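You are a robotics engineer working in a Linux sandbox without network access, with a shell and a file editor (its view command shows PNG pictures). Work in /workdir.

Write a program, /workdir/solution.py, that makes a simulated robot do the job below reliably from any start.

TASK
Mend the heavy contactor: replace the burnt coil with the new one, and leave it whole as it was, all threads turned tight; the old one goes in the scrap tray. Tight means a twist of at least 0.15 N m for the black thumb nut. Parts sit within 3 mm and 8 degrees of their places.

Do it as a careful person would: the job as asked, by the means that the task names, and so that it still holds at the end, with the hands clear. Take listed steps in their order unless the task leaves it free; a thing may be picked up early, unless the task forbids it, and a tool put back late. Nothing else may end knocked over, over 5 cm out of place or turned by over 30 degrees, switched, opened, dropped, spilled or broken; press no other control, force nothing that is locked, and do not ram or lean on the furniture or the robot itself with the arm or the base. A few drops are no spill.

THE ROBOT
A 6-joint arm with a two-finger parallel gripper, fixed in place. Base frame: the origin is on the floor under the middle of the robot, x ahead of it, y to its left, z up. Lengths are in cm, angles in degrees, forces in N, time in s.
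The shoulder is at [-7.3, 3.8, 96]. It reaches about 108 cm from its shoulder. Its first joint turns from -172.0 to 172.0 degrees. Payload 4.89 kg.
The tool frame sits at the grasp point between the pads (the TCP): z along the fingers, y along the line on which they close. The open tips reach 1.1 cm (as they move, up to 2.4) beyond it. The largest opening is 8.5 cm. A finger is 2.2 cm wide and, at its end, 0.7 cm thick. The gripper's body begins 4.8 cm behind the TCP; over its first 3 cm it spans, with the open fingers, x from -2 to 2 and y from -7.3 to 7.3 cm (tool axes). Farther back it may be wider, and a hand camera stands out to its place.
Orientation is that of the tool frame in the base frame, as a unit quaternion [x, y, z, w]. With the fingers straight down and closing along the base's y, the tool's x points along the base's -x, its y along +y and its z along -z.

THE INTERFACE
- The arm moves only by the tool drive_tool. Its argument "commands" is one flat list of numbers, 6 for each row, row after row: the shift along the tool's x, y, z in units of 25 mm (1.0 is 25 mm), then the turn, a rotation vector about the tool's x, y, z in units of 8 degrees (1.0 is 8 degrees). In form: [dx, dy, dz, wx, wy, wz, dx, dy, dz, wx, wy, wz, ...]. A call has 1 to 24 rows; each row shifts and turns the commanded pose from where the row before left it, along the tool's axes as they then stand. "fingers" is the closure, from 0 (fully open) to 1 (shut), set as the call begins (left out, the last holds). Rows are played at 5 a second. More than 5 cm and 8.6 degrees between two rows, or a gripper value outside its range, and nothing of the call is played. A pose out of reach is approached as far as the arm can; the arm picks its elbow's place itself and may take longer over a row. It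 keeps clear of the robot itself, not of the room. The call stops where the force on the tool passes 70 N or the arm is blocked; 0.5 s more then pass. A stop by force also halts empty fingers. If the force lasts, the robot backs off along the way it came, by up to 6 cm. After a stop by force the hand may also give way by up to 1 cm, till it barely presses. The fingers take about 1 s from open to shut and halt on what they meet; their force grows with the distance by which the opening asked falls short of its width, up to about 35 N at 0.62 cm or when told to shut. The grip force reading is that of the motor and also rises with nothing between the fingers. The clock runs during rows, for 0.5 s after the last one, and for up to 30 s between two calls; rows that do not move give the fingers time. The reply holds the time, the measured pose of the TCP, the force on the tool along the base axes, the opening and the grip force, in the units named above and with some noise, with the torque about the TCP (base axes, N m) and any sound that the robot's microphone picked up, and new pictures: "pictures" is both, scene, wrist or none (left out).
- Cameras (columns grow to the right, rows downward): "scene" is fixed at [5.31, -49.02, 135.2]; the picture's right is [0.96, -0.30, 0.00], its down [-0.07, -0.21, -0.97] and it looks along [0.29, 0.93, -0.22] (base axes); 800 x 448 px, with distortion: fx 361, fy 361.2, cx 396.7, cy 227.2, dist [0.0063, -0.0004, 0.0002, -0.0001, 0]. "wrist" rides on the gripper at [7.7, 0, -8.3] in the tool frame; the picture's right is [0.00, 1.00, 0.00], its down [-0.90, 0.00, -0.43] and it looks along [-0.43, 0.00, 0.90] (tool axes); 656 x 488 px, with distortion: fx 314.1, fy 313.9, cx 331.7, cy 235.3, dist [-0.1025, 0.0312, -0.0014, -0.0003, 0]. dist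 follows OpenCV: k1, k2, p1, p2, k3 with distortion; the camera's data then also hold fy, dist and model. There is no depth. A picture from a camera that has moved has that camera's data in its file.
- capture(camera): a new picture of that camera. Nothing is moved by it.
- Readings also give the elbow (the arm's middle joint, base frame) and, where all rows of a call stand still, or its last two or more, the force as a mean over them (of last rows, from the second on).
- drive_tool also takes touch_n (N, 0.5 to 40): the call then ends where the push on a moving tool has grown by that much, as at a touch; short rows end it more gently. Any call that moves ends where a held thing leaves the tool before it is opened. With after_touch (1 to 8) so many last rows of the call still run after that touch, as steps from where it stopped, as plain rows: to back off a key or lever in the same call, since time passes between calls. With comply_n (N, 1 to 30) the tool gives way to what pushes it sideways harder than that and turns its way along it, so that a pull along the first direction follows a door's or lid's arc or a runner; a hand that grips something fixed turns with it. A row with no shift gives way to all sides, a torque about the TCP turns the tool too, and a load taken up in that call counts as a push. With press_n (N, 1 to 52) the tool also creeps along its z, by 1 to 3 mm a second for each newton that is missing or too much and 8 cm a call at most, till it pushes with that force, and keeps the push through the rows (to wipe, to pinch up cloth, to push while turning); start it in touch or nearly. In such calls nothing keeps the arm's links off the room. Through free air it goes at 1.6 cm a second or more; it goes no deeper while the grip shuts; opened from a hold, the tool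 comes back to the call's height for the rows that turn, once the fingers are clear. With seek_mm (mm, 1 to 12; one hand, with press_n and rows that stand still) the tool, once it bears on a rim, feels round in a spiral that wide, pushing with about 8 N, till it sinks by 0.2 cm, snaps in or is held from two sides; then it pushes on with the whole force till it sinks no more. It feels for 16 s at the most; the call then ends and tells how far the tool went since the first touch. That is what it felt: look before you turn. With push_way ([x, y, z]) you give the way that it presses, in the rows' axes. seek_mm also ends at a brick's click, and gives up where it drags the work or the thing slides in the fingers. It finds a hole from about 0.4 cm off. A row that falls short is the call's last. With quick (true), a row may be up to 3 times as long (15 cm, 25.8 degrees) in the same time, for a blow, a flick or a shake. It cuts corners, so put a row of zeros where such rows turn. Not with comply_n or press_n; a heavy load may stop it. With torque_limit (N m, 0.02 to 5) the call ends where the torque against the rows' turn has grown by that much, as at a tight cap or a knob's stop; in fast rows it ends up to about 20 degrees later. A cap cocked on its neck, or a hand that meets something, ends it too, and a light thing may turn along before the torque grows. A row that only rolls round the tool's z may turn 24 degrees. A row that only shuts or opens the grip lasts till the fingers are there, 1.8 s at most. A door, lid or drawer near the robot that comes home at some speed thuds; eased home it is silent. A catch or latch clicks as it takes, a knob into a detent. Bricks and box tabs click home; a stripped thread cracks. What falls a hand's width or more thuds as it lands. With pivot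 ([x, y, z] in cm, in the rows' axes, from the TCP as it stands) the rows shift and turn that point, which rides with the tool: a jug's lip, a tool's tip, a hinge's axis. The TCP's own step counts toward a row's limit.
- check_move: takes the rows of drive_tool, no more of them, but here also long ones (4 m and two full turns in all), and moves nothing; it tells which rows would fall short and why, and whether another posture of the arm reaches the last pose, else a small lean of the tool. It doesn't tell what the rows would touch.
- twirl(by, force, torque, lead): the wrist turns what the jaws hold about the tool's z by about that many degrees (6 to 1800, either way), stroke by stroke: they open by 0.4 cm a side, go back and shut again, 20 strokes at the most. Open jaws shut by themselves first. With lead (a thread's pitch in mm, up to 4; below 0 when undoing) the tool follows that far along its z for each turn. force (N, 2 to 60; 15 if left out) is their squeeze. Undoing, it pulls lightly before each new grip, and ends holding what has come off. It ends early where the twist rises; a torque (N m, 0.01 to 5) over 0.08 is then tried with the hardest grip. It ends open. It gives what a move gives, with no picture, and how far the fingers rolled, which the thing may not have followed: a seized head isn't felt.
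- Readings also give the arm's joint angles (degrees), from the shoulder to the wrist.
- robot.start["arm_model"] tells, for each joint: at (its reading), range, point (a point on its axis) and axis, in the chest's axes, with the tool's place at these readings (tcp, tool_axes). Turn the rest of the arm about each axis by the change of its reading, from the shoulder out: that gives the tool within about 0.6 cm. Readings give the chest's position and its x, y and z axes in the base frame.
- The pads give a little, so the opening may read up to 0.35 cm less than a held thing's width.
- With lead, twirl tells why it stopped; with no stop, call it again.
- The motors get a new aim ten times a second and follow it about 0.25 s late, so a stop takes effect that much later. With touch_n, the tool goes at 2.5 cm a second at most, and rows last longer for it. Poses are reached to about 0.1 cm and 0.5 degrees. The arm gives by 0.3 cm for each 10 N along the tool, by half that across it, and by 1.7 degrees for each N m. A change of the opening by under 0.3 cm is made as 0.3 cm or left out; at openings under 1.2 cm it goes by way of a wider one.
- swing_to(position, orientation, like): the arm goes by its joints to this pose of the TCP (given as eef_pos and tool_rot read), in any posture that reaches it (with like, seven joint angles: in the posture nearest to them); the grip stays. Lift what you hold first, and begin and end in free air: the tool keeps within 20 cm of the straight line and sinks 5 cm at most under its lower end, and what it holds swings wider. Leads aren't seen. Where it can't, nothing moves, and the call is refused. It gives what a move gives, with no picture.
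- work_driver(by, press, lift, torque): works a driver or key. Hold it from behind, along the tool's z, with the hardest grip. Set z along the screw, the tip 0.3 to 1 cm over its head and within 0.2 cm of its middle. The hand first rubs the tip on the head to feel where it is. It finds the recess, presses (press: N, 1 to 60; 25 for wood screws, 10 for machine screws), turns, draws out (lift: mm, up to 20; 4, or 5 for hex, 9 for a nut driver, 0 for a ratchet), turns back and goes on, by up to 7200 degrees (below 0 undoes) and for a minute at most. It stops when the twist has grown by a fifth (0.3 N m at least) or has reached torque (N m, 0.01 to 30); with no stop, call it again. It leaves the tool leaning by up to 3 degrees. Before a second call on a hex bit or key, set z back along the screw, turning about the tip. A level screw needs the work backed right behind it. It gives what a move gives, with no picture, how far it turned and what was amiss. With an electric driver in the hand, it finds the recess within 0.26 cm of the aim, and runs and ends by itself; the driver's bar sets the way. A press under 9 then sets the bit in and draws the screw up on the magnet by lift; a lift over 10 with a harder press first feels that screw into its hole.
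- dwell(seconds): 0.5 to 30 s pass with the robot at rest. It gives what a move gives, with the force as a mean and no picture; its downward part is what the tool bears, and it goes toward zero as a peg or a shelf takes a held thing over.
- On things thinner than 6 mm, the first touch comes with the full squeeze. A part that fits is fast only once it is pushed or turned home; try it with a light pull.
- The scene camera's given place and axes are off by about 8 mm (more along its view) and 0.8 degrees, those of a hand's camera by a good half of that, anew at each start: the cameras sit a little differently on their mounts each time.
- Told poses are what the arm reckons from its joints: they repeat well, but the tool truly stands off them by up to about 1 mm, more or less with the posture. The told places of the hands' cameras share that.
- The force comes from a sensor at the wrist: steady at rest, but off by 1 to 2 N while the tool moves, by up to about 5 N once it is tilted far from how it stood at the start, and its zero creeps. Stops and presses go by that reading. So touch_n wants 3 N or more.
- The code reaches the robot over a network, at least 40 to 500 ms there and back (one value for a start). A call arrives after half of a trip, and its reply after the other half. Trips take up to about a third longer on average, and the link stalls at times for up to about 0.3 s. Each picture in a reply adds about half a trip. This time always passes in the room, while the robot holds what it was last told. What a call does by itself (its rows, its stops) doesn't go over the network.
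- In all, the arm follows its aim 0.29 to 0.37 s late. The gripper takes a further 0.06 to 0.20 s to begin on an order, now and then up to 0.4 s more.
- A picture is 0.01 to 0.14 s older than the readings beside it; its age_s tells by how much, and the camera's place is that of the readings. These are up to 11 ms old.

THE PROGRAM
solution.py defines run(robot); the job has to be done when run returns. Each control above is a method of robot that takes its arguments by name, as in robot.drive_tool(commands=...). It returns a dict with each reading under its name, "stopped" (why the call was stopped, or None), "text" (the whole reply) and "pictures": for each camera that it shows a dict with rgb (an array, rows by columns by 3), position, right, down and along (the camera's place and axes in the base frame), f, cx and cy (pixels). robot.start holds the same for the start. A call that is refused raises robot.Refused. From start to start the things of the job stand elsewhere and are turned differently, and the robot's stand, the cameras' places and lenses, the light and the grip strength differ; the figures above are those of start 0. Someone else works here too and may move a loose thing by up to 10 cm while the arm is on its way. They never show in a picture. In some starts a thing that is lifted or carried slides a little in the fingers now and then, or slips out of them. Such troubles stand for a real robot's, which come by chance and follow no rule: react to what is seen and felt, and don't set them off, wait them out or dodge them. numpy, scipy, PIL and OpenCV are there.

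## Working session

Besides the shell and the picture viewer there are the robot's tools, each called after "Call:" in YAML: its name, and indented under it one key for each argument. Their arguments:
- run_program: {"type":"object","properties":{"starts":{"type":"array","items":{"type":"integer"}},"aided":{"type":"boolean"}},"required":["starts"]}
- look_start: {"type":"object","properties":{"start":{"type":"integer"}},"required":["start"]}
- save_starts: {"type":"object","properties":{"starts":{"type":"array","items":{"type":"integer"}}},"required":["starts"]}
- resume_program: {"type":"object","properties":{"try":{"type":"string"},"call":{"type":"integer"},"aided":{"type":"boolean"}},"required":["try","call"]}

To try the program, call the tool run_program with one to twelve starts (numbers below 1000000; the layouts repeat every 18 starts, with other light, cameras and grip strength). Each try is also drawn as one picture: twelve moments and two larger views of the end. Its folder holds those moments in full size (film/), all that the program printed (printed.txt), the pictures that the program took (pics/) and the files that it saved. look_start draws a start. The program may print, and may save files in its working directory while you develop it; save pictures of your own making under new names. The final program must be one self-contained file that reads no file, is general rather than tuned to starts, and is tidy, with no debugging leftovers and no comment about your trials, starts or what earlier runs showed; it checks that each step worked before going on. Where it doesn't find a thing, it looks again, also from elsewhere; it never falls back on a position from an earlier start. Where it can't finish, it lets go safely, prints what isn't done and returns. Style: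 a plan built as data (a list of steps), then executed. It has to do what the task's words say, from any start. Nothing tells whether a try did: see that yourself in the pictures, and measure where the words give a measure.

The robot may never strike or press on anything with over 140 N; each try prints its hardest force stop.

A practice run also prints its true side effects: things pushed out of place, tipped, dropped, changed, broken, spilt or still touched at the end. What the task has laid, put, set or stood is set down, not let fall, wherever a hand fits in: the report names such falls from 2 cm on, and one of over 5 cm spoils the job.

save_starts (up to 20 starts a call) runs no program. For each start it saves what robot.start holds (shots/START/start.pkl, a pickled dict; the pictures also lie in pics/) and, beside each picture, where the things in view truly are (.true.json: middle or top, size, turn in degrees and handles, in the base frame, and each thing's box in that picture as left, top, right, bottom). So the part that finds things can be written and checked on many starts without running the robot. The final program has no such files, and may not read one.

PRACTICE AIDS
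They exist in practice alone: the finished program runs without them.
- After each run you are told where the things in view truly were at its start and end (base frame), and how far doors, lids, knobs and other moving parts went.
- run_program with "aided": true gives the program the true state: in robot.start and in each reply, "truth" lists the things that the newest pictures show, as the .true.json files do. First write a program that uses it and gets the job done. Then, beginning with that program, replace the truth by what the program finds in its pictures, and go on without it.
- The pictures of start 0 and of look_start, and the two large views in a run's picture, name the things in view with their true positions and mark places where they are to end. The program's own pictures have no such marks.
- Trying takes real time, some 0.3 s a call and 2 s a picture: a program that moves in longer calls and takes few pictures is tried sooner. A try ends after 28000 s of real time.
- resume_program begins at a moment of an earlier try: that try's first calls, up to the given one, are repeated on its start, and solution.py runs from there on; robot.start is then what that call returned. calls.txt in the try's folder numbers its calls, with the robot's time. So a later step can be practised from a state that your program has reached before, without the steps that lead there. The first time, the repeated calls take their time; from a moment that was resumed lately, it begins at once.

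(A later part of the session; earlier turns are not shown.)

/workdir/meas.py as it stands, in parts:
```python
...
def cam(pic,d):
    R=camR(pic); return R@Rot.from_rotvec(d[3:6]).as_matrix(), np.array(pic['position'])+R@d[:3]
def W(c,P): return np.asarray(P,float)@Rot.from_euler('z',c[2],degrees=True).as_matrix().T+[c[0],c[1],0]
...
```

View /workdir/v.png

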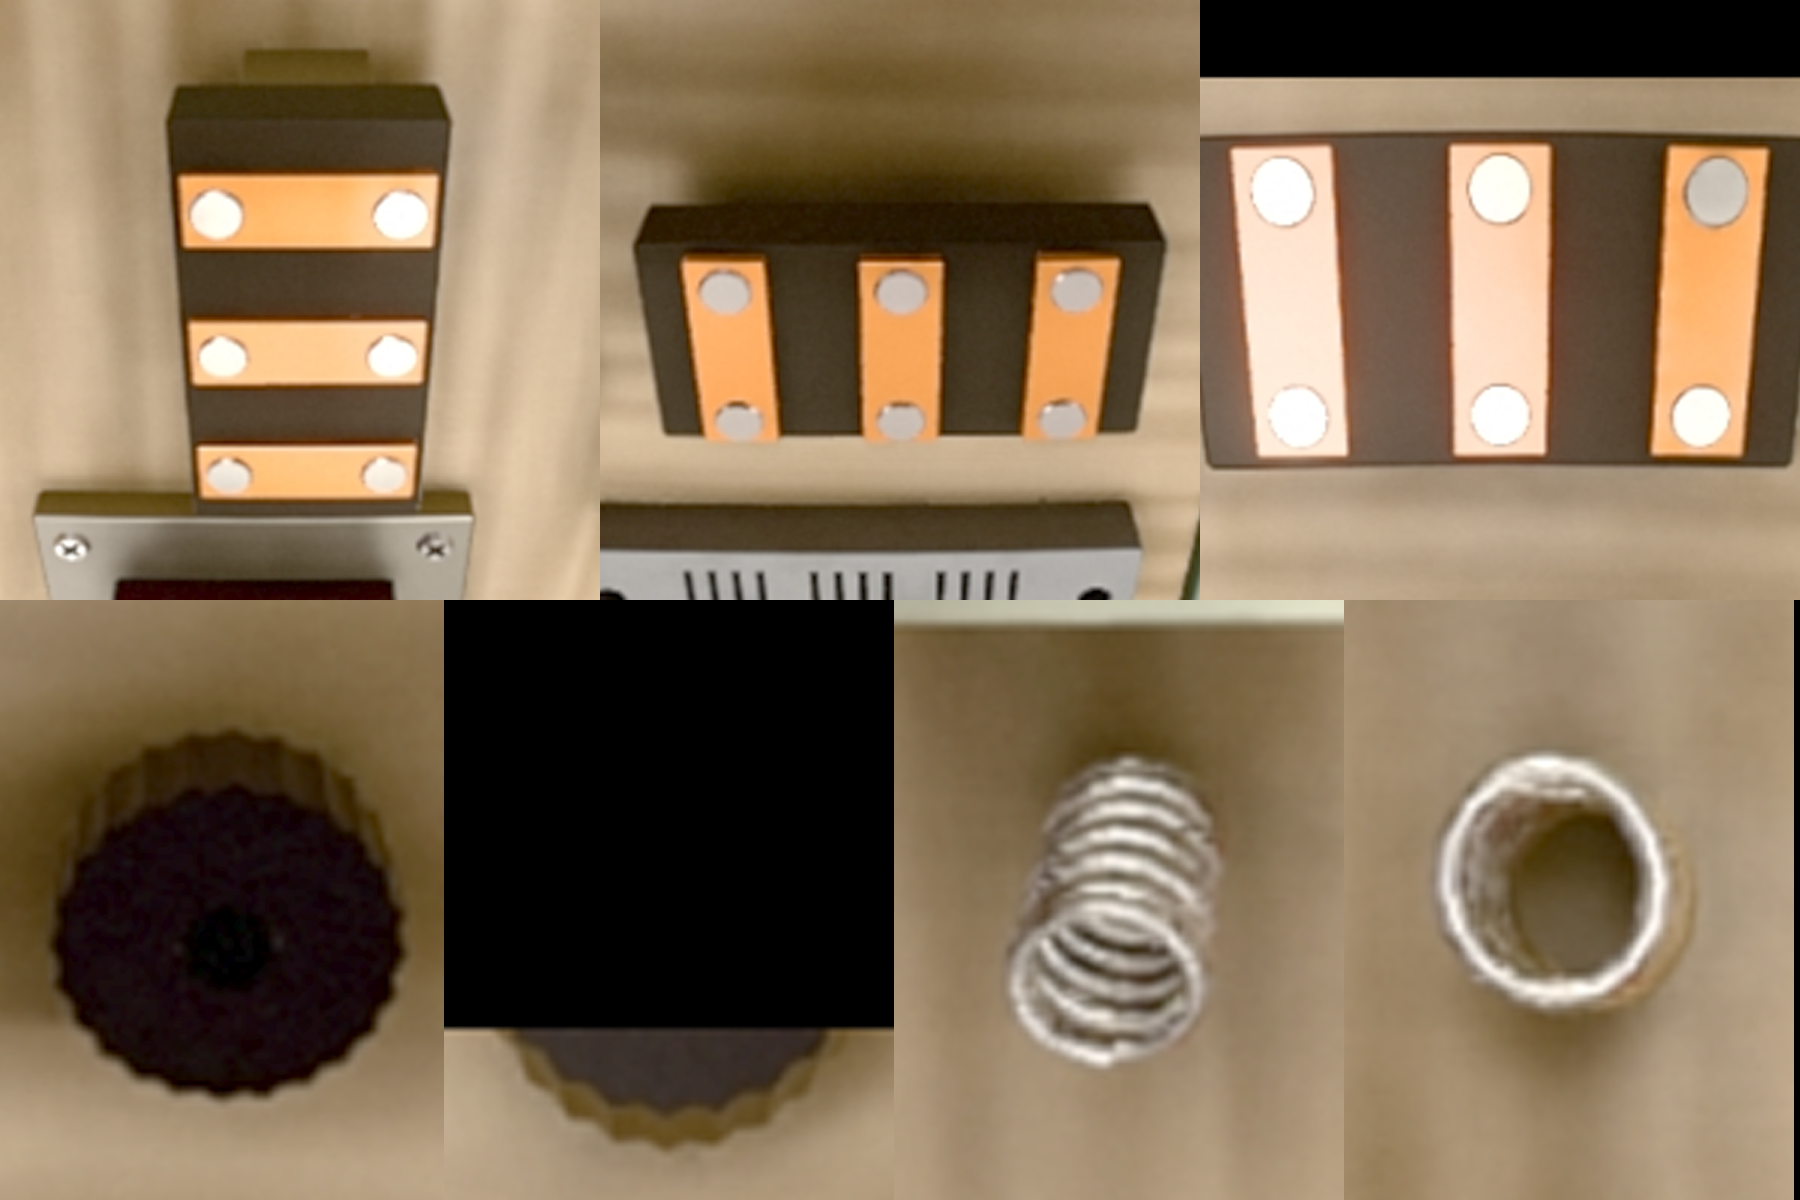

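View /workdir/v2.png

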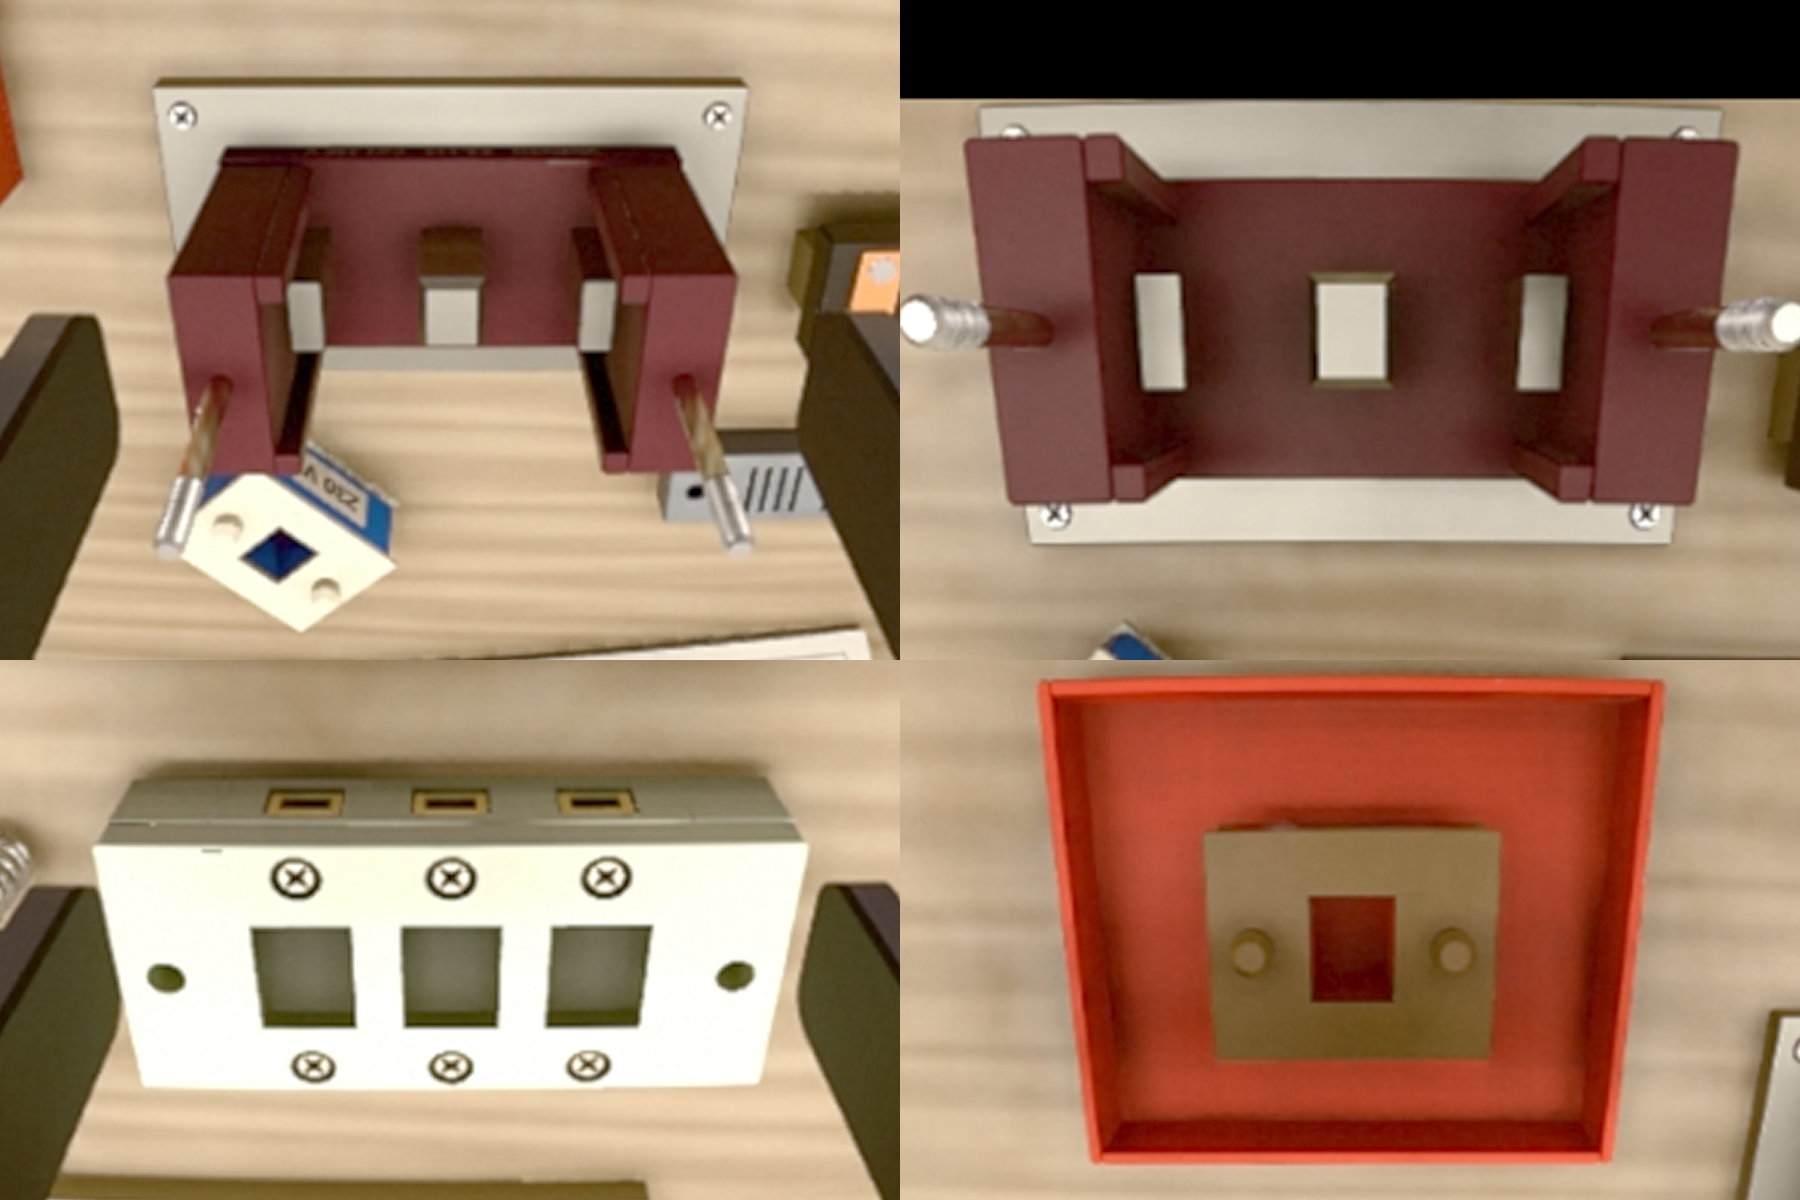

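```bash
cd /workdir && mkdir -p src && cat > src/a_geom.py <<'EOF'
"""Replace the burnt coil of the heavy contactor and put the contactor together again.

Everything is found with the wrist camera, by fitting wire models of the parts to the edges in its
pictures. Lengths are in cm, angles in degrees, forces in N. A pose is a 4 x 4 matrix. A part's own
frame has its origin in the middle of its underside, x along its length and z up.
"""
import itertools

import cv2
import numpy as np
from scipy.optimize import least_squares
from scipy.spatial.transform import Rotation

# ---------------------------------------------------------------------------------------- geometry

X, Y, Z = np.eye(3)


def pose(place=(0, 0, 0), yaw=0.0, pitch=0.0, roll=0.0):
    matrix = np.eye(4)
    matrix[:3, :3] = Rotation.from_euler('ZYX', [yaw, pitch, roll], degrees=True).as_matrix()
    matrix[:3, 3] = place
    return matrix


def apply(matrix, points):
    """Points carried by one pose, or by each of a stack of poses."""
    moved = np.asarray(points, float) @ np.swapaxes(matrix[..., :3, :3], -1, -2)
    return moved + (matrix[:3, 3] if matrix.ndim == 2 else matrix[:, None, :3, 3])


def nudged(matrix, change):
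    """The pose shifted by change[:3] and turned about its origin by change[3:6], in base axes."""
    change = np.asarray(change, float)
    result = np.broadcast_to(matrix, change.shape[:-1] + (4, 4)).copy()
    result[..., :3, :3] = Rotation.from_rotvec(change[..., 3:6], degrees=True).as_matrix() @ result[..., :3, :3]
    result[..., :3, 3] += change[..., :3]
    return result


def shifted(matrix, shift):
    return pose(shift) @ matrix


def wrap(angle, period=360.0):
    return (angle + period / 2) % period - period / 2


def heading(vector):
    return float(np.degrees(np.arctan2(vector[1], vector[0])))


def along(angle):
    return np.array([np.cos(np.radians(angle)), np.sin(np.radians(angle)), 0.0])


def tilt(matrix):
    return float(np.degrees(np.arccos(np.clip(matrix[2, 2], -1, 1))))


def grid(*axes):
    return np.array(list(itertools.product(*axes)), float)


def span(reach, step):
    count = int(round(reach / step))
    return np.arange(-count, count + 1) * step


# ------------------------------------------------------------------------------------- wire models

EDGE_STEP = 0.2


class Shape:
    """Boxes (rows of middle and half size) that fill a thing, and samples along its edges.

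    A sample has a place, a direction and the normals of the faces on its two sides. Its tone is
    +1 or -1 where the first face is known to be the brighter or the darker one. A rounded sample
    shows only where it lies on the outline.
    """

    def __init__(self, boxes=(), samples=()):
        self.boxes = np.reshape(np.array(boxes, float), (-1, 6))
        self.samples = np.reshape(np.array(samples, float), (-1, 14))
        self.place, self.way, self.face, self.flank = np.split(self.samples[:, :12], 4, axis=1)
        self.tone, self.rounded = self.samples[:, 12], self.samples[:, 13] > 0

    def __add__(self, other):
        return Shape(np.vstack([self.boxes, other.boxes]), np.vstack([self.samples, other.samples]))

    def at(self, xs=(0,), ys=(0,), z=0):
        """Copies of the shape at all the given offsets."""
        offsets = grid(xs, ys, [z])
        return Shape([self.boxes + np.pad(offset, (0, 3)) for offset in offsets],
                     [self.samples + np.pad(offset, (0, 11)) for offset in offsets])

    def corners(self):
        signs = grid(*[(-1, 1)] * 3)
        return (self.boxes[:, None, :3] + signs * self.boxes[:, None, 3:]).reshape(-1, 3)

    def size(self):
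        return np.ptp(self.corners(), axis=0)


def line(start, end, face, flank, tone=0, rounded=0):
    start, end = np.array(start, float), np.array(end, float)
    length = np.linalg.norm(end - start)
    count = int(length / EDGE_STEP - 0.5)
    return [[*(start + (end - start) * (i + 1) / (count + 1)), *((end - start) / length), *face, *flank, tone, rounded]
            for i in range(count)]


def rectangle(length, width, z, up=1, tone=0, flat=True):
    ring = [np.array([sx * length / 2, up * sy * width / 2, z]) for sx, sy in ((1, -1), (1, 1), (-1, 1), (-1, -1))]
    samples = []
    for a, b in zip(ring, ring[1:] + ring[:1]):
        outward = np.cross(b - a, up * Z) / np.linalg.norm(b - a)
        samples += line(a, b, up * Z, up * Z if flat else outward, tone)
    return Shape(samples=samples)


def circle(radius, z, up=1, tone=0, flat=True):
    count = max(10, int(2 * np.pi * radius / EDGE_STEP * 1.5))
    spokes = [along(360 * i / count) for i in range(count)]
    return Shape(samples=[[*(radius * s + z * Z), *np.cross(up * Z, s), *(up * Z), *(up * Z if flat else s), tone, 0]
                          for s in spokes])


def filler(length, width, bottom, top):
    return Shape([[0, 0, (bottom + top) / 2, length / 2, width / 2, (top - bottom) / 2]])


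def block(length, width, bottom, top, tone=0):
    uprights = [line([sx * length / 2, sy * width / 2, bottom], [sx * length / 2, sy * width / 2, top], sx * X, sy * Y)
                for sx, sy in grid((-1, 1), (-1, 1))]
    return (filler(length, width, bottom, top) + Shape(samples=sum(uprights, []))
            + rectangle(length, width, top, 1, tone, False) + rectangle(length, width, bottom, -1, 0, False))


def barrel(radius, bottom, top):
    sides = [line(radius * along(a) + bottom * Z, radius * along(a) + top * Z, along(a - 7.5), along(a + 7.5), 0, 1)
             for a in range(0, 360, 15)]
    return filler(1.4 * radius, 1.4 * radius, bottom, top) + Shape(samples=sum(sides, []))


def post(radius, bottom, top):
    return barrel(radius, bottom, top) + circle(radius, top, flat=False) + circle(radius, bottom, -1, flat=False)


STUDS, PEGS, POLES = (-5.1, 5.1), (-2.0, 2.0), (-2.6, 0.0, 2.6)

BASE = (block(15.6, 9.2, 0, 0.6) + circle(0.33, 0.7).at((-7.1, 7.1), (-3.85, 3.85))
        + block(12, 5.6, 0.6, 1.8) + block(1.85, 5.6, 1.8, 7).at((-5.075, 5.075))
        + block(0.6, 0.6, 1.8, 7).at((-3.8, 3.8), (-2.5, 2.5))
        + filler(1.5, 1.9, 1.8, 4.4) + rectangle(1.3, 1.7, 4.5, tone=1)
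        + (filler(0.9, 2, 1.8, 4.5) + rectangle(0.9, 2, 4.5, tone=1)).at((-3.55, 3.55))
        + barrel(0.27, 7, 12).at(STUDS))
COIL = (block(5.8, 4.6, 0, 0.2) + filler(5.6, 4.4, 0.2, 2.6) + block(5.8, 4.6, 2.6, 2.8)
        + rectangle(1.65, 2.05, 2.8, tone=-1) + rectangle(1.65, 2.05, 0, -1, -1) + filler(0.8, 0.8, 2.8, 3.5).at(PEGS))
SPRING = (barrel(0.75, 0, 2.2) + circle(0.75, 2.15, tone=1) + circle(0.58, 2.15, tone=-1)
          + circle(0.75, 0.05, -1, 1) + circle(0.58, 0.05, -1, -1))
CARRIER = (block(7.6, 2, 0, 1.4) + block(8, 4, 1.4, 2.4, -1)
           + (filler(1.3, 3.7, 2.4, 2.8) + rectangle(1.3, 3.7, 2.6, tone=1) + circle(0.35, 2.8).at(ys=(-1.3, 1.3))).at(POLES))
HEAD = (block(12, 5.6, 0, 2.4, 1) + rectangle(1.72, 2.32, 2.4, tone=-1).at(POLES)
        + circle(0.43, 2.4, tone=-1).at(POLES, (-2.15, 2.15)) + circle(0.35, 2.4, tone=-1).at(STUDS))
COVER = (block(12, 3, 0, 1.4) + rectangle(0.17, 1.95, 1.4, tone=-1).at((-0.75, -0.25, 0.25, 0.75)).at(POLES)
         + circle(0.35, 1.4, tone=-1).at(STUDS))
NUT = post(1.17, 0, 1.4)
TRAY = (filler(12, 10, 0, 0.4) + filler(0.4, 10, 0, 2.6).at((-5.8, 5.8)) + filler(12, 0.4, 0, 2.6).at(ys=(-4.8, 4.8))
        + Shape(samples=block(12, 10, 0, 2.6).samples) + rectangle(11.2, 9.2, 2.6))


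def tip_reach(opening):
    """How far the finger tips stand out beyond the TCP at this opening."""
    return np.sqrt(5.7 ** 2 - (opening / 2 - 0.55) ** 2) - 3.27


def hand_shape(opening):
    """The fingers, their linkage and the gripper's body, in the tool frame."""
    tip, side = tip_reach(opening), opening / 2
    return (filler(2.3, 0.8, tip - 3.8, tip).at(ys=(-side - 0.4, side + 0.4))
            + filler(2.0, 1.4, tip - 4.0, tip - 1.9).at(ys=(-side - 0.7, side + 0.7))
            + filler(3.6, 3.4, tip - 7.0, tip - 3.7).at(ys=(-side - 1.4, side + 1.4))
            + filler(4.0, 2 * side + 6.2, -8.0, -4.8))


def blocked(points, eye, things):
    """Which points are hidden from the eye by any of the things, given as (shape, pose)."""
    hidden = np.zeros(len(points), bool)
    for shape, where in things:
        back = np.linalg.inv(where)
        start = apply(back, eye)
        rays = apply(back, points) - start
        rays *= 1 - 0.08 / np.linalg.norm(rays, axis=1, keepdims=True)
        rays[np.abs(rays) < 1e-9] = 1e-9
        middle = (shape.boxes[:, None, :3] - start) / rays
        half = (shape.boxes[:, None, 3:] - 0.005) / np.abs(rays)
        enter, leave = (middle - half).max(-1), (middle + half).min(-1)
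        hidden |= ((enter < leave) & (enter < 1) & (leave > 0)).any(0)
    return hidden


EOF
cat > src/b_vis.py <<'EOF'
# ------------------------------------------------------------------------------------------ vision

class View:
    """A wrist picture. `mount` is the camera's shared, slowly learnt offset from its told place."""

    def __init__(self, picture, tool, opening, mount):
        self.lens, self.tool, self.mount = picture, tool, mount
        self.hand = (hand_shape(opening), tool)
        self.told = pose(picture['position'])
        self.told[:3, :3] = np.array([picture['right'], picture['down'], picture['along']], float).T
        self.rgb = cv2.GaussianBlur(np.asarray(picture['rgb'], np.float32), (0, 0), 0.6)
        self.height, self.width = self.rgb.shape[:2]

    def camera(self, mount=None):
        return self.told @ nudged(np.eye(4), self.mount if mount is None else mount)

    def eye(self):
        return self.camera()[:3, 3]

    def project(self, points, mount=None):
        camera, lens = self.camera(mount), self.lens
        local = (points - camera[:3, 3]) @ camera[:3, :3]
        x, y = np.moveaxis(np.clip(local[..., :2] / np.maximum(local[..., 2:], 1e-3), -2, 2), -1, 0)
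        k1, k2, p1, p2, k3 = lens['dist']
        r2 = x * x + y * y
        gain = 1 + r2 * (k1 + r2 * (k2 + r2 * k3))
        return np.stack([lens['f'] * (x * gain + 2 * p1 * x * y + p2 * (r2 + 2 * x * x)) + lens['cx'],
                         lens['fy'] * (y * gain + 2 * p2 * x * y + p1 * (r2 + 2 * y * y)) + lens['cy']], -1)

    def holds(self, pixels, margin=4):
        return ((pixels > margin) & (pixels < [self.width - margin, self.height - margin])).all(-1)

    def shown(self, shape, where, others=()):
        """The indices of the shape's edge samples that this view shows."""
        sight = apply(np.linalg.inv(where), self.eye()) - shape.place
        face, flank = (sight * shape.face).sum(1) > 0, (sight * shape.flank).sum(1) > 0
        points = apply(where, shape.place)
        index = np.flatnonzero(np.where(shape.rounded, face != flank, face | flank) & self.holds(self.project(points)))
        return index[~blocked(points[index], self.eye(), [(shape, where), self.hand, *others])]

    def find_edges(self, shape, where, others, reach):
        """For each shown sample: the nearest strong edge across it, within `reach` pixels."""
        index = self.shown(shape, where, others)
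        pixels = self.project(apply(where, shape.place[index]))
        way = self.project(apply(where, shape.place[index] + 0.01 * shape.way[index])) - pixels
        way /= np.linalg.norm(way, axis=1, keepdims=True) + 1e-9
        inward = np.stack([way[:, 1], -way[:, 0]], 1)
        if not len(index):
            return index, pixels, inward, np.zeros(0)
        steps = span(reach + 1, 0.5)
        across = pixels[:, None] + steps[:, None] * inward[:, None]
        profile = sum(sample(self.rgb, across + slide * way[:, None]) for slide in (-1.2, 0, 1.2)) / 3
        slope = profile[:, 2:] - profile[:, :-2]
        strength = np.linalg.norm(slope, axis=2) / np.sqrt(profile[:, 1:-1].mean(2) + 30)
        strength *= shape.tone[index, None] * slope.sum(2) >= 0
        before, here, after = strength[:, :-2], strength[:, 1:-1], strength[:, 2:]
        merit = np.minimum(here, 2.0) * (here >= before) * (here > after) * np.exp(-(steps[2:-2] / reach) ** 2)
        best = np.arange(len(index)), merit.argmax(1)
        bend = np.minimum(before[best] - 2 * here[best] + after[best], -1e-6)
        offset = steps[2:-2][best[1]] + 0.25 * np.clip((before[best] - after[best]) / bend, -1, 1)
        weight = np.clip((here[best] - 0.5) / 1.0, 0, 1) * (merit[best] > 0)
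        return index, pixels + offset[:, None] * inward, inward, weight


def sample(image, pixels):
    return cv2.remap(image, pixels.astype(np.float32), None, cv2.INTER_LINEAR, borderMode=cv2.BORDER_REPLICATE)


def refine(shape, where, views, others, freedom, reaches=(5, 3, 2, 1.5)):
    """Fit the pose to the edges. `freedom` gives the spread allowed to each of the six changes of
    the pose; six more entries let the camera's mount change too."""
    freedom = np.array(freedom, float)
    mount = views[0].mount
    start_mount, free = mount.copy(), np.flatnonzero(freedom)
    change = np.zeros(12)
    for reach in reaches:
        found = [view.find_edges(shape, nudged(where, change[:6]), others, reach) for view in views]

        def misfit(values):
            change[free] = values * freedom[free]
            points = apply(nudged(where, change[:6]), shape.place)
            gaps = [((view.project(points[index], start_mount + change[6:]) - edge) * inward).sum(1) * weight
                    for view, (index, edge, inward, weight) in zip(views, found)]
            return np.concatenate([*gaps, 0.3 * values])

        misfit(least_squares(misfit, change[free] / freedom[free], loss='cauchy', f_scale=reach / 3, max_nfev=8).x)
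        mount[:] = start_mount + change[6:]
    return nudged(where, change[:6])


def agreement(shape, where, views, others):
    """The share of the shown edge samples that have an edge right under them, and their number."""
    hits = []
    for view in views:
        index, edge, inward, weight = view.find_edges(shape, where, others, 2)
        gaps = ((view.project(apply(where, shape.place[index])) - edge) * inward).sum(1)
        hits.append(np.minimum(2 * weight, 1) * np.exp(-(gaps / 1.3) ** 4))
    hits = np.concatenate(hits)
    return hits.sum() / max(len(hits), 1), len(hits)


EOF
cat > dev.py <<'EOF'
import glob,pickle,sys,json,time
src=''.join(open(f).read() for f in sorted(glob.glob('/workdir/src/[a-y]_*.py')))
exec(compile(src,'core','exec'))
def load(f): return pickle.load(open(f'/workdir/runs/{f}.pkl','rb'))
def mkview(f,mount):
    d=load(f); T=pose(d['p']); T[:3,:3]=d['R']; v=View(d['pic'],T,d['w'],mount); v.truth=d.get('truth'); return v
def overlay(view,items,others=(),sc=3,half=None,centre=None,reach=2,gamma=0.7):
    im=np.asarray(view.lens['rgb'])[:,:,::-1]
    allp=np.vstack([view.project(apply(T,s.corners())) for s,T in items])
    c=(allp.max(0)+allp.min(0))/2 if centre is None else np.array(centre)
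    half=np.ptp(allp,axis=0)/2+10 if half is None else np.array(half)
    o=c-half
    im=cv2.warpAffine(im,np.array([[sc,0,-sc*o[0]],[0,sc,-sc*o[1]]],float),tuple(int(x) for x in 2*half*sc),flags=cv2.INTER_CUBIC)
    im=(255*(im/255.)**gamma).astype(np.uint8).copy()
    for s,T in items:
        oth=[(a,b) for a,b in list(items)+list(others) if b is not T]
        idx,edge,inw,w=view.find_edges(s,T,oth,reach)
        p=view.project(apply(T,s.place[idx])); g=((p-edge)*inw).sum(1)
        for q,gg,ww in zip(p,g,w):
            col=(255,0,0) if ww<0.1 else (0,220,0) if abs(gg)<0.7 else (0,0,255)
            cv2.circle(im,tuple(int(round(x*16)) for x in (q-o)*sc),20,col,-1,cv2.LINE_AA,4)
    return im
def tile(ims,cols,name='v.png'):
    h=max(i.shape[0] for i in ims); w=max(i.shape[1] for i in ims)
    ims=[np.pad(i,((0,h-i.shape[0]),(0,w-i.shape[1]),(0,0))) for i in ims]
    while len(ims)%cols: ims.append(np.zeros_like(ims[0]))
    cv2.imwrite('/workdir/'+name,np.vstack([np.hstack(ims[i:i+cols]) for i in range(0,len(ims),cols)]))
EOF
cat > t1.py <<'EOF'
from dev import *
x=np.load('cal16.npy'); mount=np.r_[x[:3],np.degrees(x[3:6])]
C=pose([x[6],x[7],74],x[8])
V=[mkview(f,mount) for f in ['009_start16/base_s','009_start16/base_t','005_start16/empty_a','005_start16/empty_b','005_start16/empty_c']]
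t=time.time(); T=refine(BASE,C,V,[],[1,1,0,0,0,3]); print(time.time()-t,T[:3,3],heading(T[:,0]),agreement(BASE,T,V,[]))
tile([overlay(v,[(BASE,T)],half=(150,120)) for v in V[:4]],2)
EOF
python3 t1.py
```

```text
0.15279817581176758 [67.08489196  9.23500279 74.        ] -45.03315819536652 (np.float64(0.6304810145365489), 5253)
```

View /workdir/v.png

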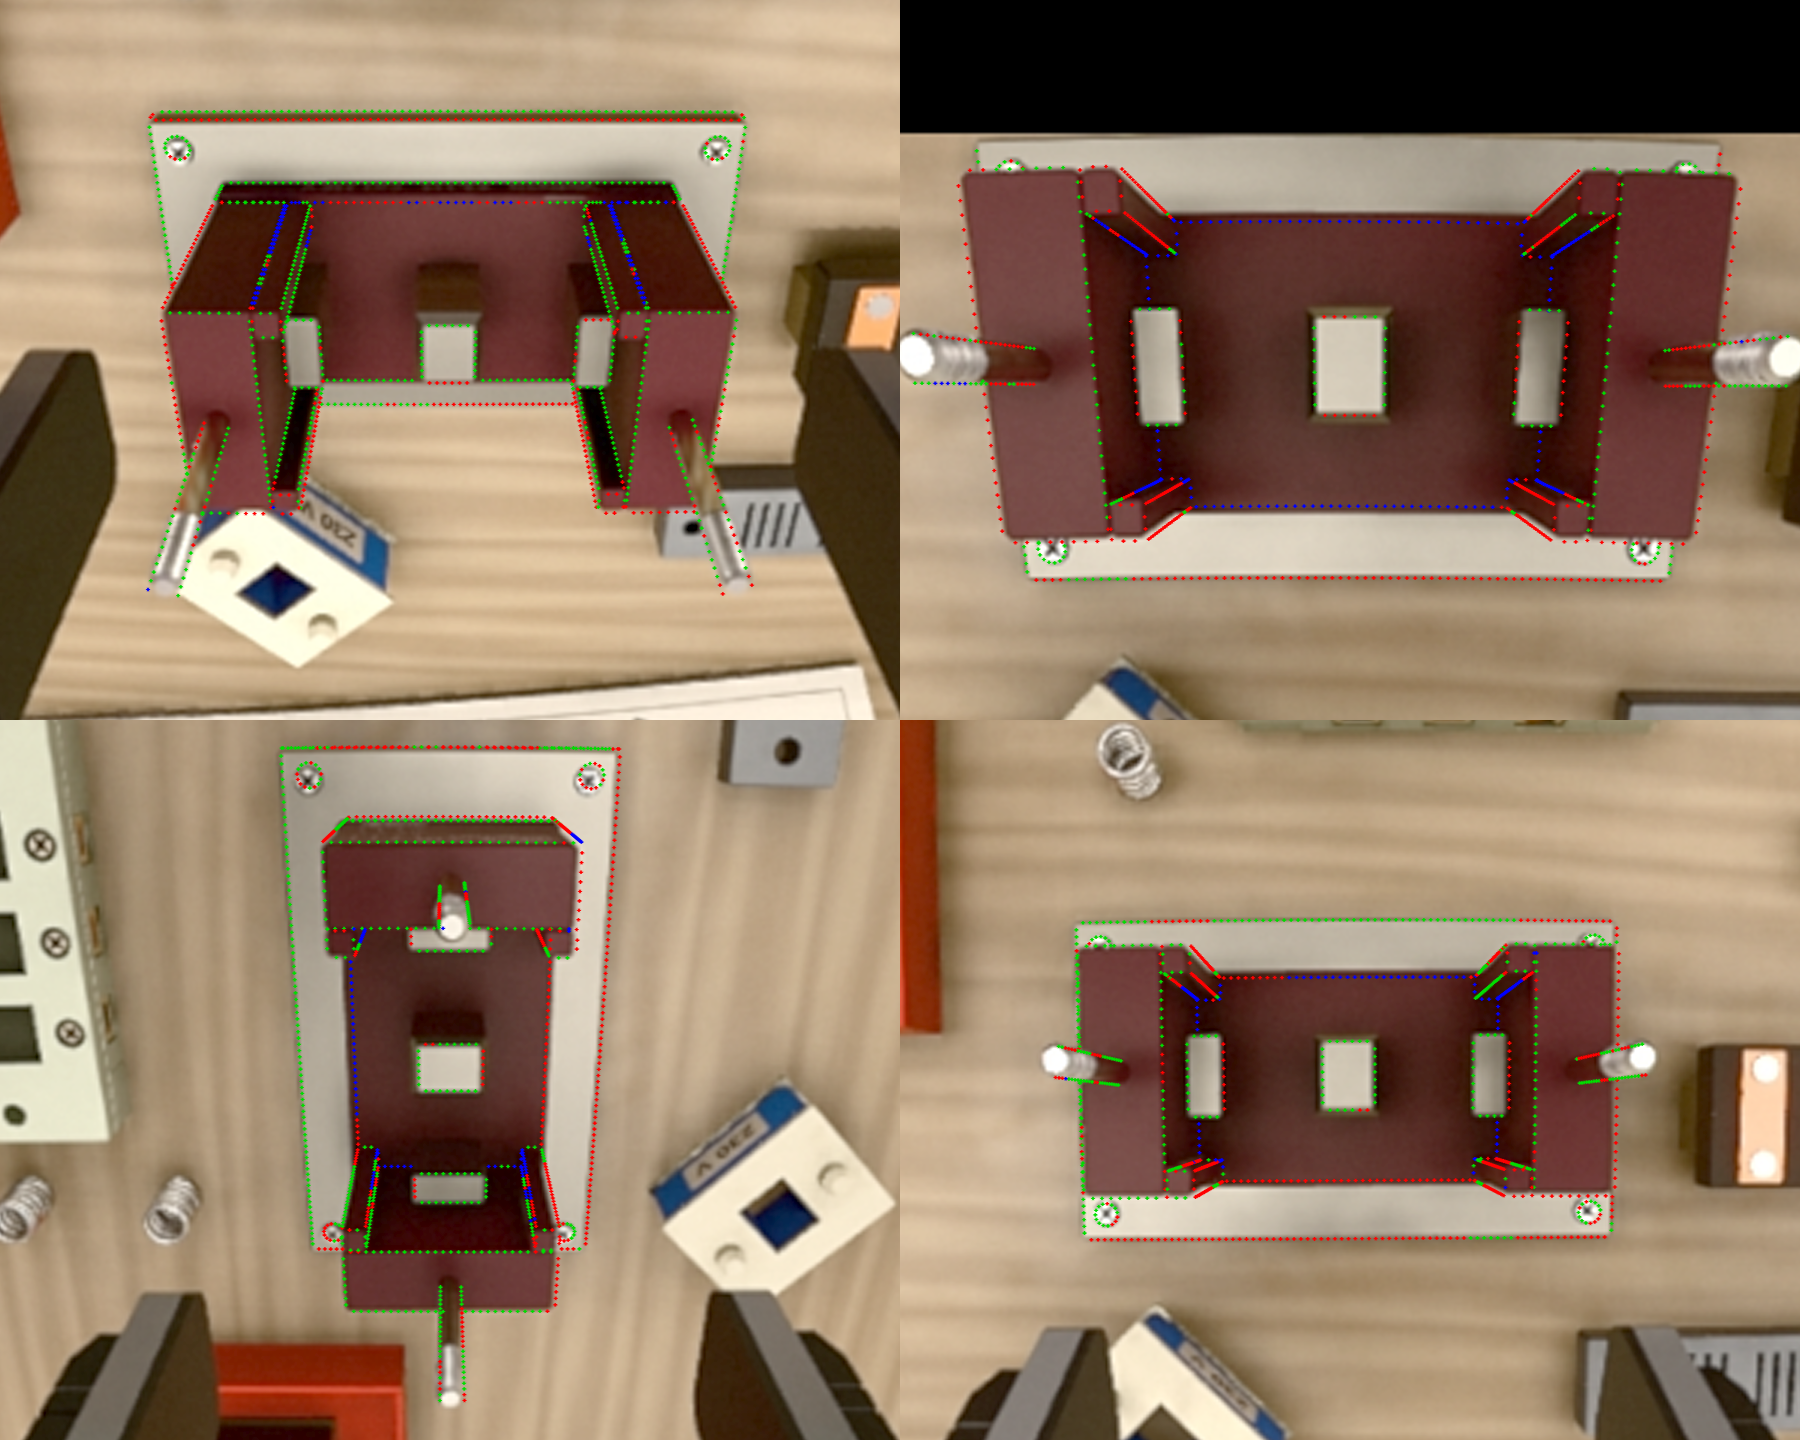

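```bash
cd /workdir && cat > t2.py <<'EOF'
import dev
from dev import *
counts={'rec':True,'L':[],'i':0}
def cnt(n):
    if counts['rec']: counts['L'].append(n); return n
    counts['i']+=1; return counts['L'][counts['i']-1]
def line(start, end, face, flank, tone=0, rounded=0):
    start, end = np.array(start, float), np.array(end, float)
    length = np.linalg.norm(end - start); count = cnt(int(length / 0.3 - 0.5))
    return [[*(start + (end - start) * (i + 1) / (count + 1)), *((end - start) / length), *face, *flank, tone, rounded] for i in range(count)]
def circle(radius, z, up=1, tone=0, flat=True):
    count = cnt(max(10, int(2 * np.pi * radius / EDGE_STEP * 1.5)))
    spokes = [along(360 * i / count) for i in range(count)]
    return Shape(samples=[[*(radius * s + z * Z), *np.cross(up * Z, s), *(up * Z), *(up * Z if flat else s), tone, 0] for s in spokes])
dev.line=line; dev.circle=circle
pm=lambda a:(-a,a)
P0=dict(pl=15.6,pw=9.2,ph=0.6,sr=.33,sz=.7,su=7.1,sv=3.85,bl=12,bw=5.6,fz=1.6,wl=1.85,wu=5.075,ww=5.6,wz=7,rl=.6,rw=.6,ru=3.8,rv=2.5,cl=1.3,cw=1.7,cz=4.5,ll=.9,lw=2,lu=3.55,str=.27,
 hl=12,hw=5.6,hh=2.4,wil=1.72,wiw=2.32,pole=2.6,hsr=.43,hsv=2.15,hsz=2.4,hhr=.35,stud=5.1,
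 vl=12,vw=3,vh=1.4,sl=.17,sw=1.95,vhr=.35,
 gl=7.6,gw=2,kl=8,kw=4,k0=1.4,k1=2.4,tl=1.3,tw=3.7,tz=2.6,kr=.35,kz=2.8,kv=1.3,
 ol=5.8,ow=4.6,oh=2.8,ohl=1.65,ohw=2.05,nr=1.17,nh=1.4,so=.75,si=.58,sh=2.15,sb=.75)
def build(p):
    globals().update(p); counts['i']=0
    ST=pm(stud); PO=(-pole,0,pole)
    d=dict(base=block(pl,pw,0,ph)+circle(sr,sz).at(pm(su),pm(sv))+block(bl,bw,ph,fz)+block(wl,ww,fz,wz).at(pm(wu))+block(rl,rw,fz,wz).at(pm(ru),pm(rv))
      +filler(1.5,1.9,fz,4.3)+rectangle(cl,cw,cz,tone=1)+(filler(ll,lw,fz,cz)+rectangle(ll,lw,cz,tone=1)).at(pm(lu))+barrel(p['str'],wz,12).at(ST),
     head=block(hl,hw,0,hh,1)+rectangle(wil,wiw,hh,tone=-1).at(PO)+circle(hsr,hsz,tone=-1).at(PO,pm(hsv))+circle(hhr,hh,tone=-1).at(ST),
     cover=block(vl,vw,0,vh)+rectangle(sl,sw,vh,tone=-1).at((-.75,-.25,.25,.75)).at(PO)+circle(vhr,vh,tone=-1).at(ST),
     carrier=block(gl,gw,0,k0)+block(kl,kw,k0,k1,-1)+(filler(tl,tw,k1,tz)+rectangle(tl,tw,tz,tone=1)+circle(kr,kz).at(ys=pm(kv))).at(PO),
     coil=block(ol,ow,0,.2)+filler(5.6,4.4,.2,2.6)+block(ol,ow,oh-.2,oh)+rectangle(ohl,ohw,oh,tone=-1)+filler(.8,.8,2.8,3.5).at(PEGS),
     nut=post(nr,0,nh),spring=barrel(sb,0,2.2)+circle(so,sh,tone=1)+circle(si,sh,tone=-1))
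    counts['rec']=False; return d
build(P0); names=list(P0)
x=np.load('cal16.npy'); mount=np.r_[x[:3],np.degrees(x[3:6])]
C=pose([67.09,9.22,74],-45)
at=lambda u,v:C@pose([u,v,0])+0
objs=[['base',C],['head',at(-3,-13)],['cover',at(-13,9)],['carrier',at(-14,1)],['nut',at(-15,-13)],['nut',at(-15,-7)],['spring',at(6,-14)],['spring',at(6,-9)],['coil',pose([78.2,12.7,74],90)]]
F=['009_start16/'+n for n in 'car_e car_s car_t nut_s nut_t spr_s spr_t head_s base_s base_t coil_t tray_t tray_s'.split()]+['005_start16/empty_'+c for c in 'abc']
V=[mkview(f,mount) for f in F]
pv=np.array([P0[n] for n in names],float); bias=0
for it,reach in enumerate((4,3,2,2,1.5)):
    M=build(dict(zip(names,pv)))
    D={k:np.zeros((len(names),)+M[k].place.shape) for k in M}
    for i,n in enumerate(names):
        q=pv.copy(); q[i]+=0.01; M2=build(dict(zip(names,q)))
        for k in M: D[k][i]=(M2[k].place-M[k].place)/0.01
    obs=[]
    for j,(k,T) in enumerate(objs):
        oth=[(M[a],b) for a,b in objs if b is not T]
        if it==0: objs[j][1]=T=refine(M[k],T,V,oth,[.5,.5,0,0,0,2 if k not in('nut','spring') else 0])
        for v in V:
            idx,e,inw,w=v.find_edges(M[k],T,oth,reach); g=w>0.3
            if g.sum()>5:
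                pol=np.sign((sample(v.rgb,(e+inw)[None])-sample(v.rgb,(e-inw)[None]))[0].sum(1))
                obs.append((j,v,idx[g],e[g],inw[g],w[g],pol[g]))
    n=len(names); no=len(objs)
    def f(z):
        pl_={k:M[k].place+np.tensordot(z[:n],D[k],1) for k in M}; m=mount+z[n:n+6]
        Ts=[nudged(T,[z[n+7+3*j],z[n+8+3*j],0,0,0,z[n+9+3*j]]) for j,(k,T) in enumerate(objs)]
        r=[(((v.project(apply(Ts[j],pl_[objs[j][0]][idx]),m)-e)*inw).sum(1)-(bias+z[n+6])*pol)*w for j,v,idx,e,inw,w,pol in obs]
        known=np.array([nm in('hl','hw','hh','vl','vw','vh','kl','kw','ol','ow','nh','stud') for nm in names])
        pr=(pv+z[:n]-np.array([P0[a] for a in names]))*np.where(known,10,1)
        return np.concatenate(r+[pr]*8+[z[n+7:]*0.5])
    r=least_squares(f,np.zeros(n+7+3*no),loss='cauchy',f_scale=reach/3,max_nfev=6); z=r.x
    pv+=z[:n]; mount+=z[n:n+6]; bias+=z[n+6]
    for j in range(no): objs[j][1]=nudged(objs[j][1],[z[n+7+3*j],z[n+8+3*j],0,0,0,z[n+9+3*j]])
    print(reach,np.median(abs(r.fun)).round(3),mount.round(2),'bias',round(bias,2),flush=True)
print({k:round(float(v),2) for k,v in zip(names,pv)})
for k,T in objs: print(k,T[:3,3].round(2),round(heading(T[:,0]),2))
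pickle.dump((mount,objs),open('fit16.pkl','wb'))
EOF
time python3 t2.py
```

```text
4 0.338 [-0.19  0.26  0.5  -0.28  0.28  0.23] bias 0.02
3 0.317 [-0.19  0.27  0.49 -0.27  0.29  0.24] bias 0.06
2 0.297 [-0.19  0.27  0.49 -0.26  0.29  0.24] bias 0.1
2 0.293 [-0.19  0.27  0.49 -0.26  0.29  0.24] bias 0.1
1.5 0.285 [-0.19  0.27  0.49 -0.26  0.3   0.25] bias 0.11
{'pl': 15.48, 'pw': 9.09, 'ph': 0.82, 'sr': 0.32, 'sz': 0.8, 'su': 7.06, 'sv': 3.82, 'bl': 11.94, 'bw': 5.89, 'fz': 1.78, 'wl': 1.81, 'wu': 5.07, 'ww': 5.52, 'wz': 6.99, 'rl': 0.57, 'rw': 0.58, 'ru': 3.8, 'rv': 2.44, 'cl': 1.25, 'cw': 1.63, 'cz': 4.54, 'll': 0.79, 'lw': 1.99, 'lu': 3.54, 'str': 0.28, 'hl': 11.95, 'hw': 5.54, 'hh': 2.39, 'wil': 1.75, 'wiw': 2.35, 'pole': 2.6, 'hsr': 0.43, 'hsv': 2.15, 'hsz': 2.41, 'hhr': 0.34, 'stud': 5.1, 'vl': 11.91, 'vw': 2.9, 'vh': 1.43, 'sl': 0.17, 'sw': 1.95, 'vhr': 0.33, 'gl': 7.85, 'gw': 1.88, 'kl': 7.95, 'kw': 3.96, 'k0': 1.52, 'k1': 2.58, 'tl': 1.22, 'tw': 3.6, 'tz': 2.83, 'kr': 0.35, 'kz': 2.94, 'kv': 1.3, 'ol': 5.77, 'ow': 4.58, 'oh': 2.81, 'ohl': 1.64, 'ohw': 2.06, 'nr': 1.16, 'nh': 1.41, 'so': 0.69, 'si': 0.57, 'sh': 2.16, 'sb': 0.68}
base [67.07  9.21 74.  ] -45.04
head [55.79  2.14 74.  ] -45.02
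cover [64.27 24.74 74.  ] -45.1
carrier [57.96 19.84 74.  ] -45.01
nut [47.29 10.62 74.  ] -42.93
nut [51.53 14.84 74.  ] -43.42
spring [61.41 -4.89 74.  ] -46.5
spring [65.   -1.32 74.  ] -43.42
coil [78.12 12.66 74.  ] 89.76
real	0m33.517s
user	0m38.639s
sys	0m0.449s
```

```bash
cd /workdir && python3 - <<'EOF'
import re
s=open('src/a_geom.py').read()
i=s.index('BASE = ('); j=s.index('TRAY = (')
s=s[:i]+'''BASE = (block(15.5, 9.1, 0, 0.8) + circle(0.32, 0.8).at((-7.06, 7.06), (-3.82, 3.82))
        + block(11.95, 5.9, 0.8, 1.8) + block(1.82, 5.53, 1.8, 7).at((-5.07, 5.07))
        + (filler(0.58, 0.58, 1.8, 7) + rectangle(0.58, 0.58, 7)).at((-3.8, 3.8), (-2.45, 2.45))
        + filler(1.5, 1.9, 1.8, 4.4) + rectangle(1.25, 1.63, 4.54, tone=1)
        + (filler(0.8, 2, 1.8, 4.54) + rectangle(0.8, 2, 4.54, tone=1)).at((-3.54, 3.54))
        + barrel(0.28, 7, 12).at(STUDS))
COIL = (block(5.78, 4.58, 0, 0.2) + filler(5.6, 4.4, 0.2, 2.6) + block(5.78, 4.58, 2.6, 2.8)
        + rectangle(1.65, 2.05, 2.8, tone=-1) + rectangle(1.65, 2.05, 0, -1, -1) + filler(0.8, 0.8, 2.8, 3.5).at(PEGS))
SPRING = (barrel(0.7, 0, 2.2) + circle(0.72, 2.16, tone=1) + circle(0.56, 2.16, tone=-1)
          + circle(0.72, 0.04, -1, 1) + circle(0.56, 0.04, -1, -1))
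CARRIER = (block(7.85, 1.9, 0, 1.5) + block(7.95, 3.96, 1.5, 2.55, -1)
           + (filler(1.22, 3.6, 2.55, 2.8) + rectangle(1.22, 3.6, 2.8, tone=1)
              + circle(0.35, 2.92).at(ys=(-1.3, 1.3))).at(POLES))
HEAD = (block(11.95, 5.55, 0, 2.4, 1) + rectangle(1.75, 2.35, 2.4, tone=-1).at(POLES)
        + circle(0.43, 2.4, tone=-1).at(POLES, (-2.15, 2.15)) + circle(0.34, 2.4, tone=-1).at(STUDS))
COVER = (block(11.92, 2.92, 0, 1.4) + circle(0.33, 1.4, tone=-1).at(STUDS)
         + rectangle(0.17, 1.95, 1.4, tone=-1).at((-0.75, -0.25, 0.25, 0.75)).at(POLES))
NUT = post(1.16, 0, 1.4)
'''+s[j:]
open('src/a_geom.py','w').write(s)
EOF
cat > t3.py <<'EOF'
from dev import *
R=sorted(glob.glob('runs/00[78]_start*'))
ims=[];ims2=[]
for r in R:
    v=mkview(r[5:]+'/survey',np.zeros(6))
    ims.append(cv2.resize(np.asarray(v.lens['rgb'])[:,:,::-1],None,fx=0.6,fy=0.6,interpolation=cv2.INTER_AREA))
tile(ims,5)
EOF
python3 t3.py
```

```text
(no output)
```

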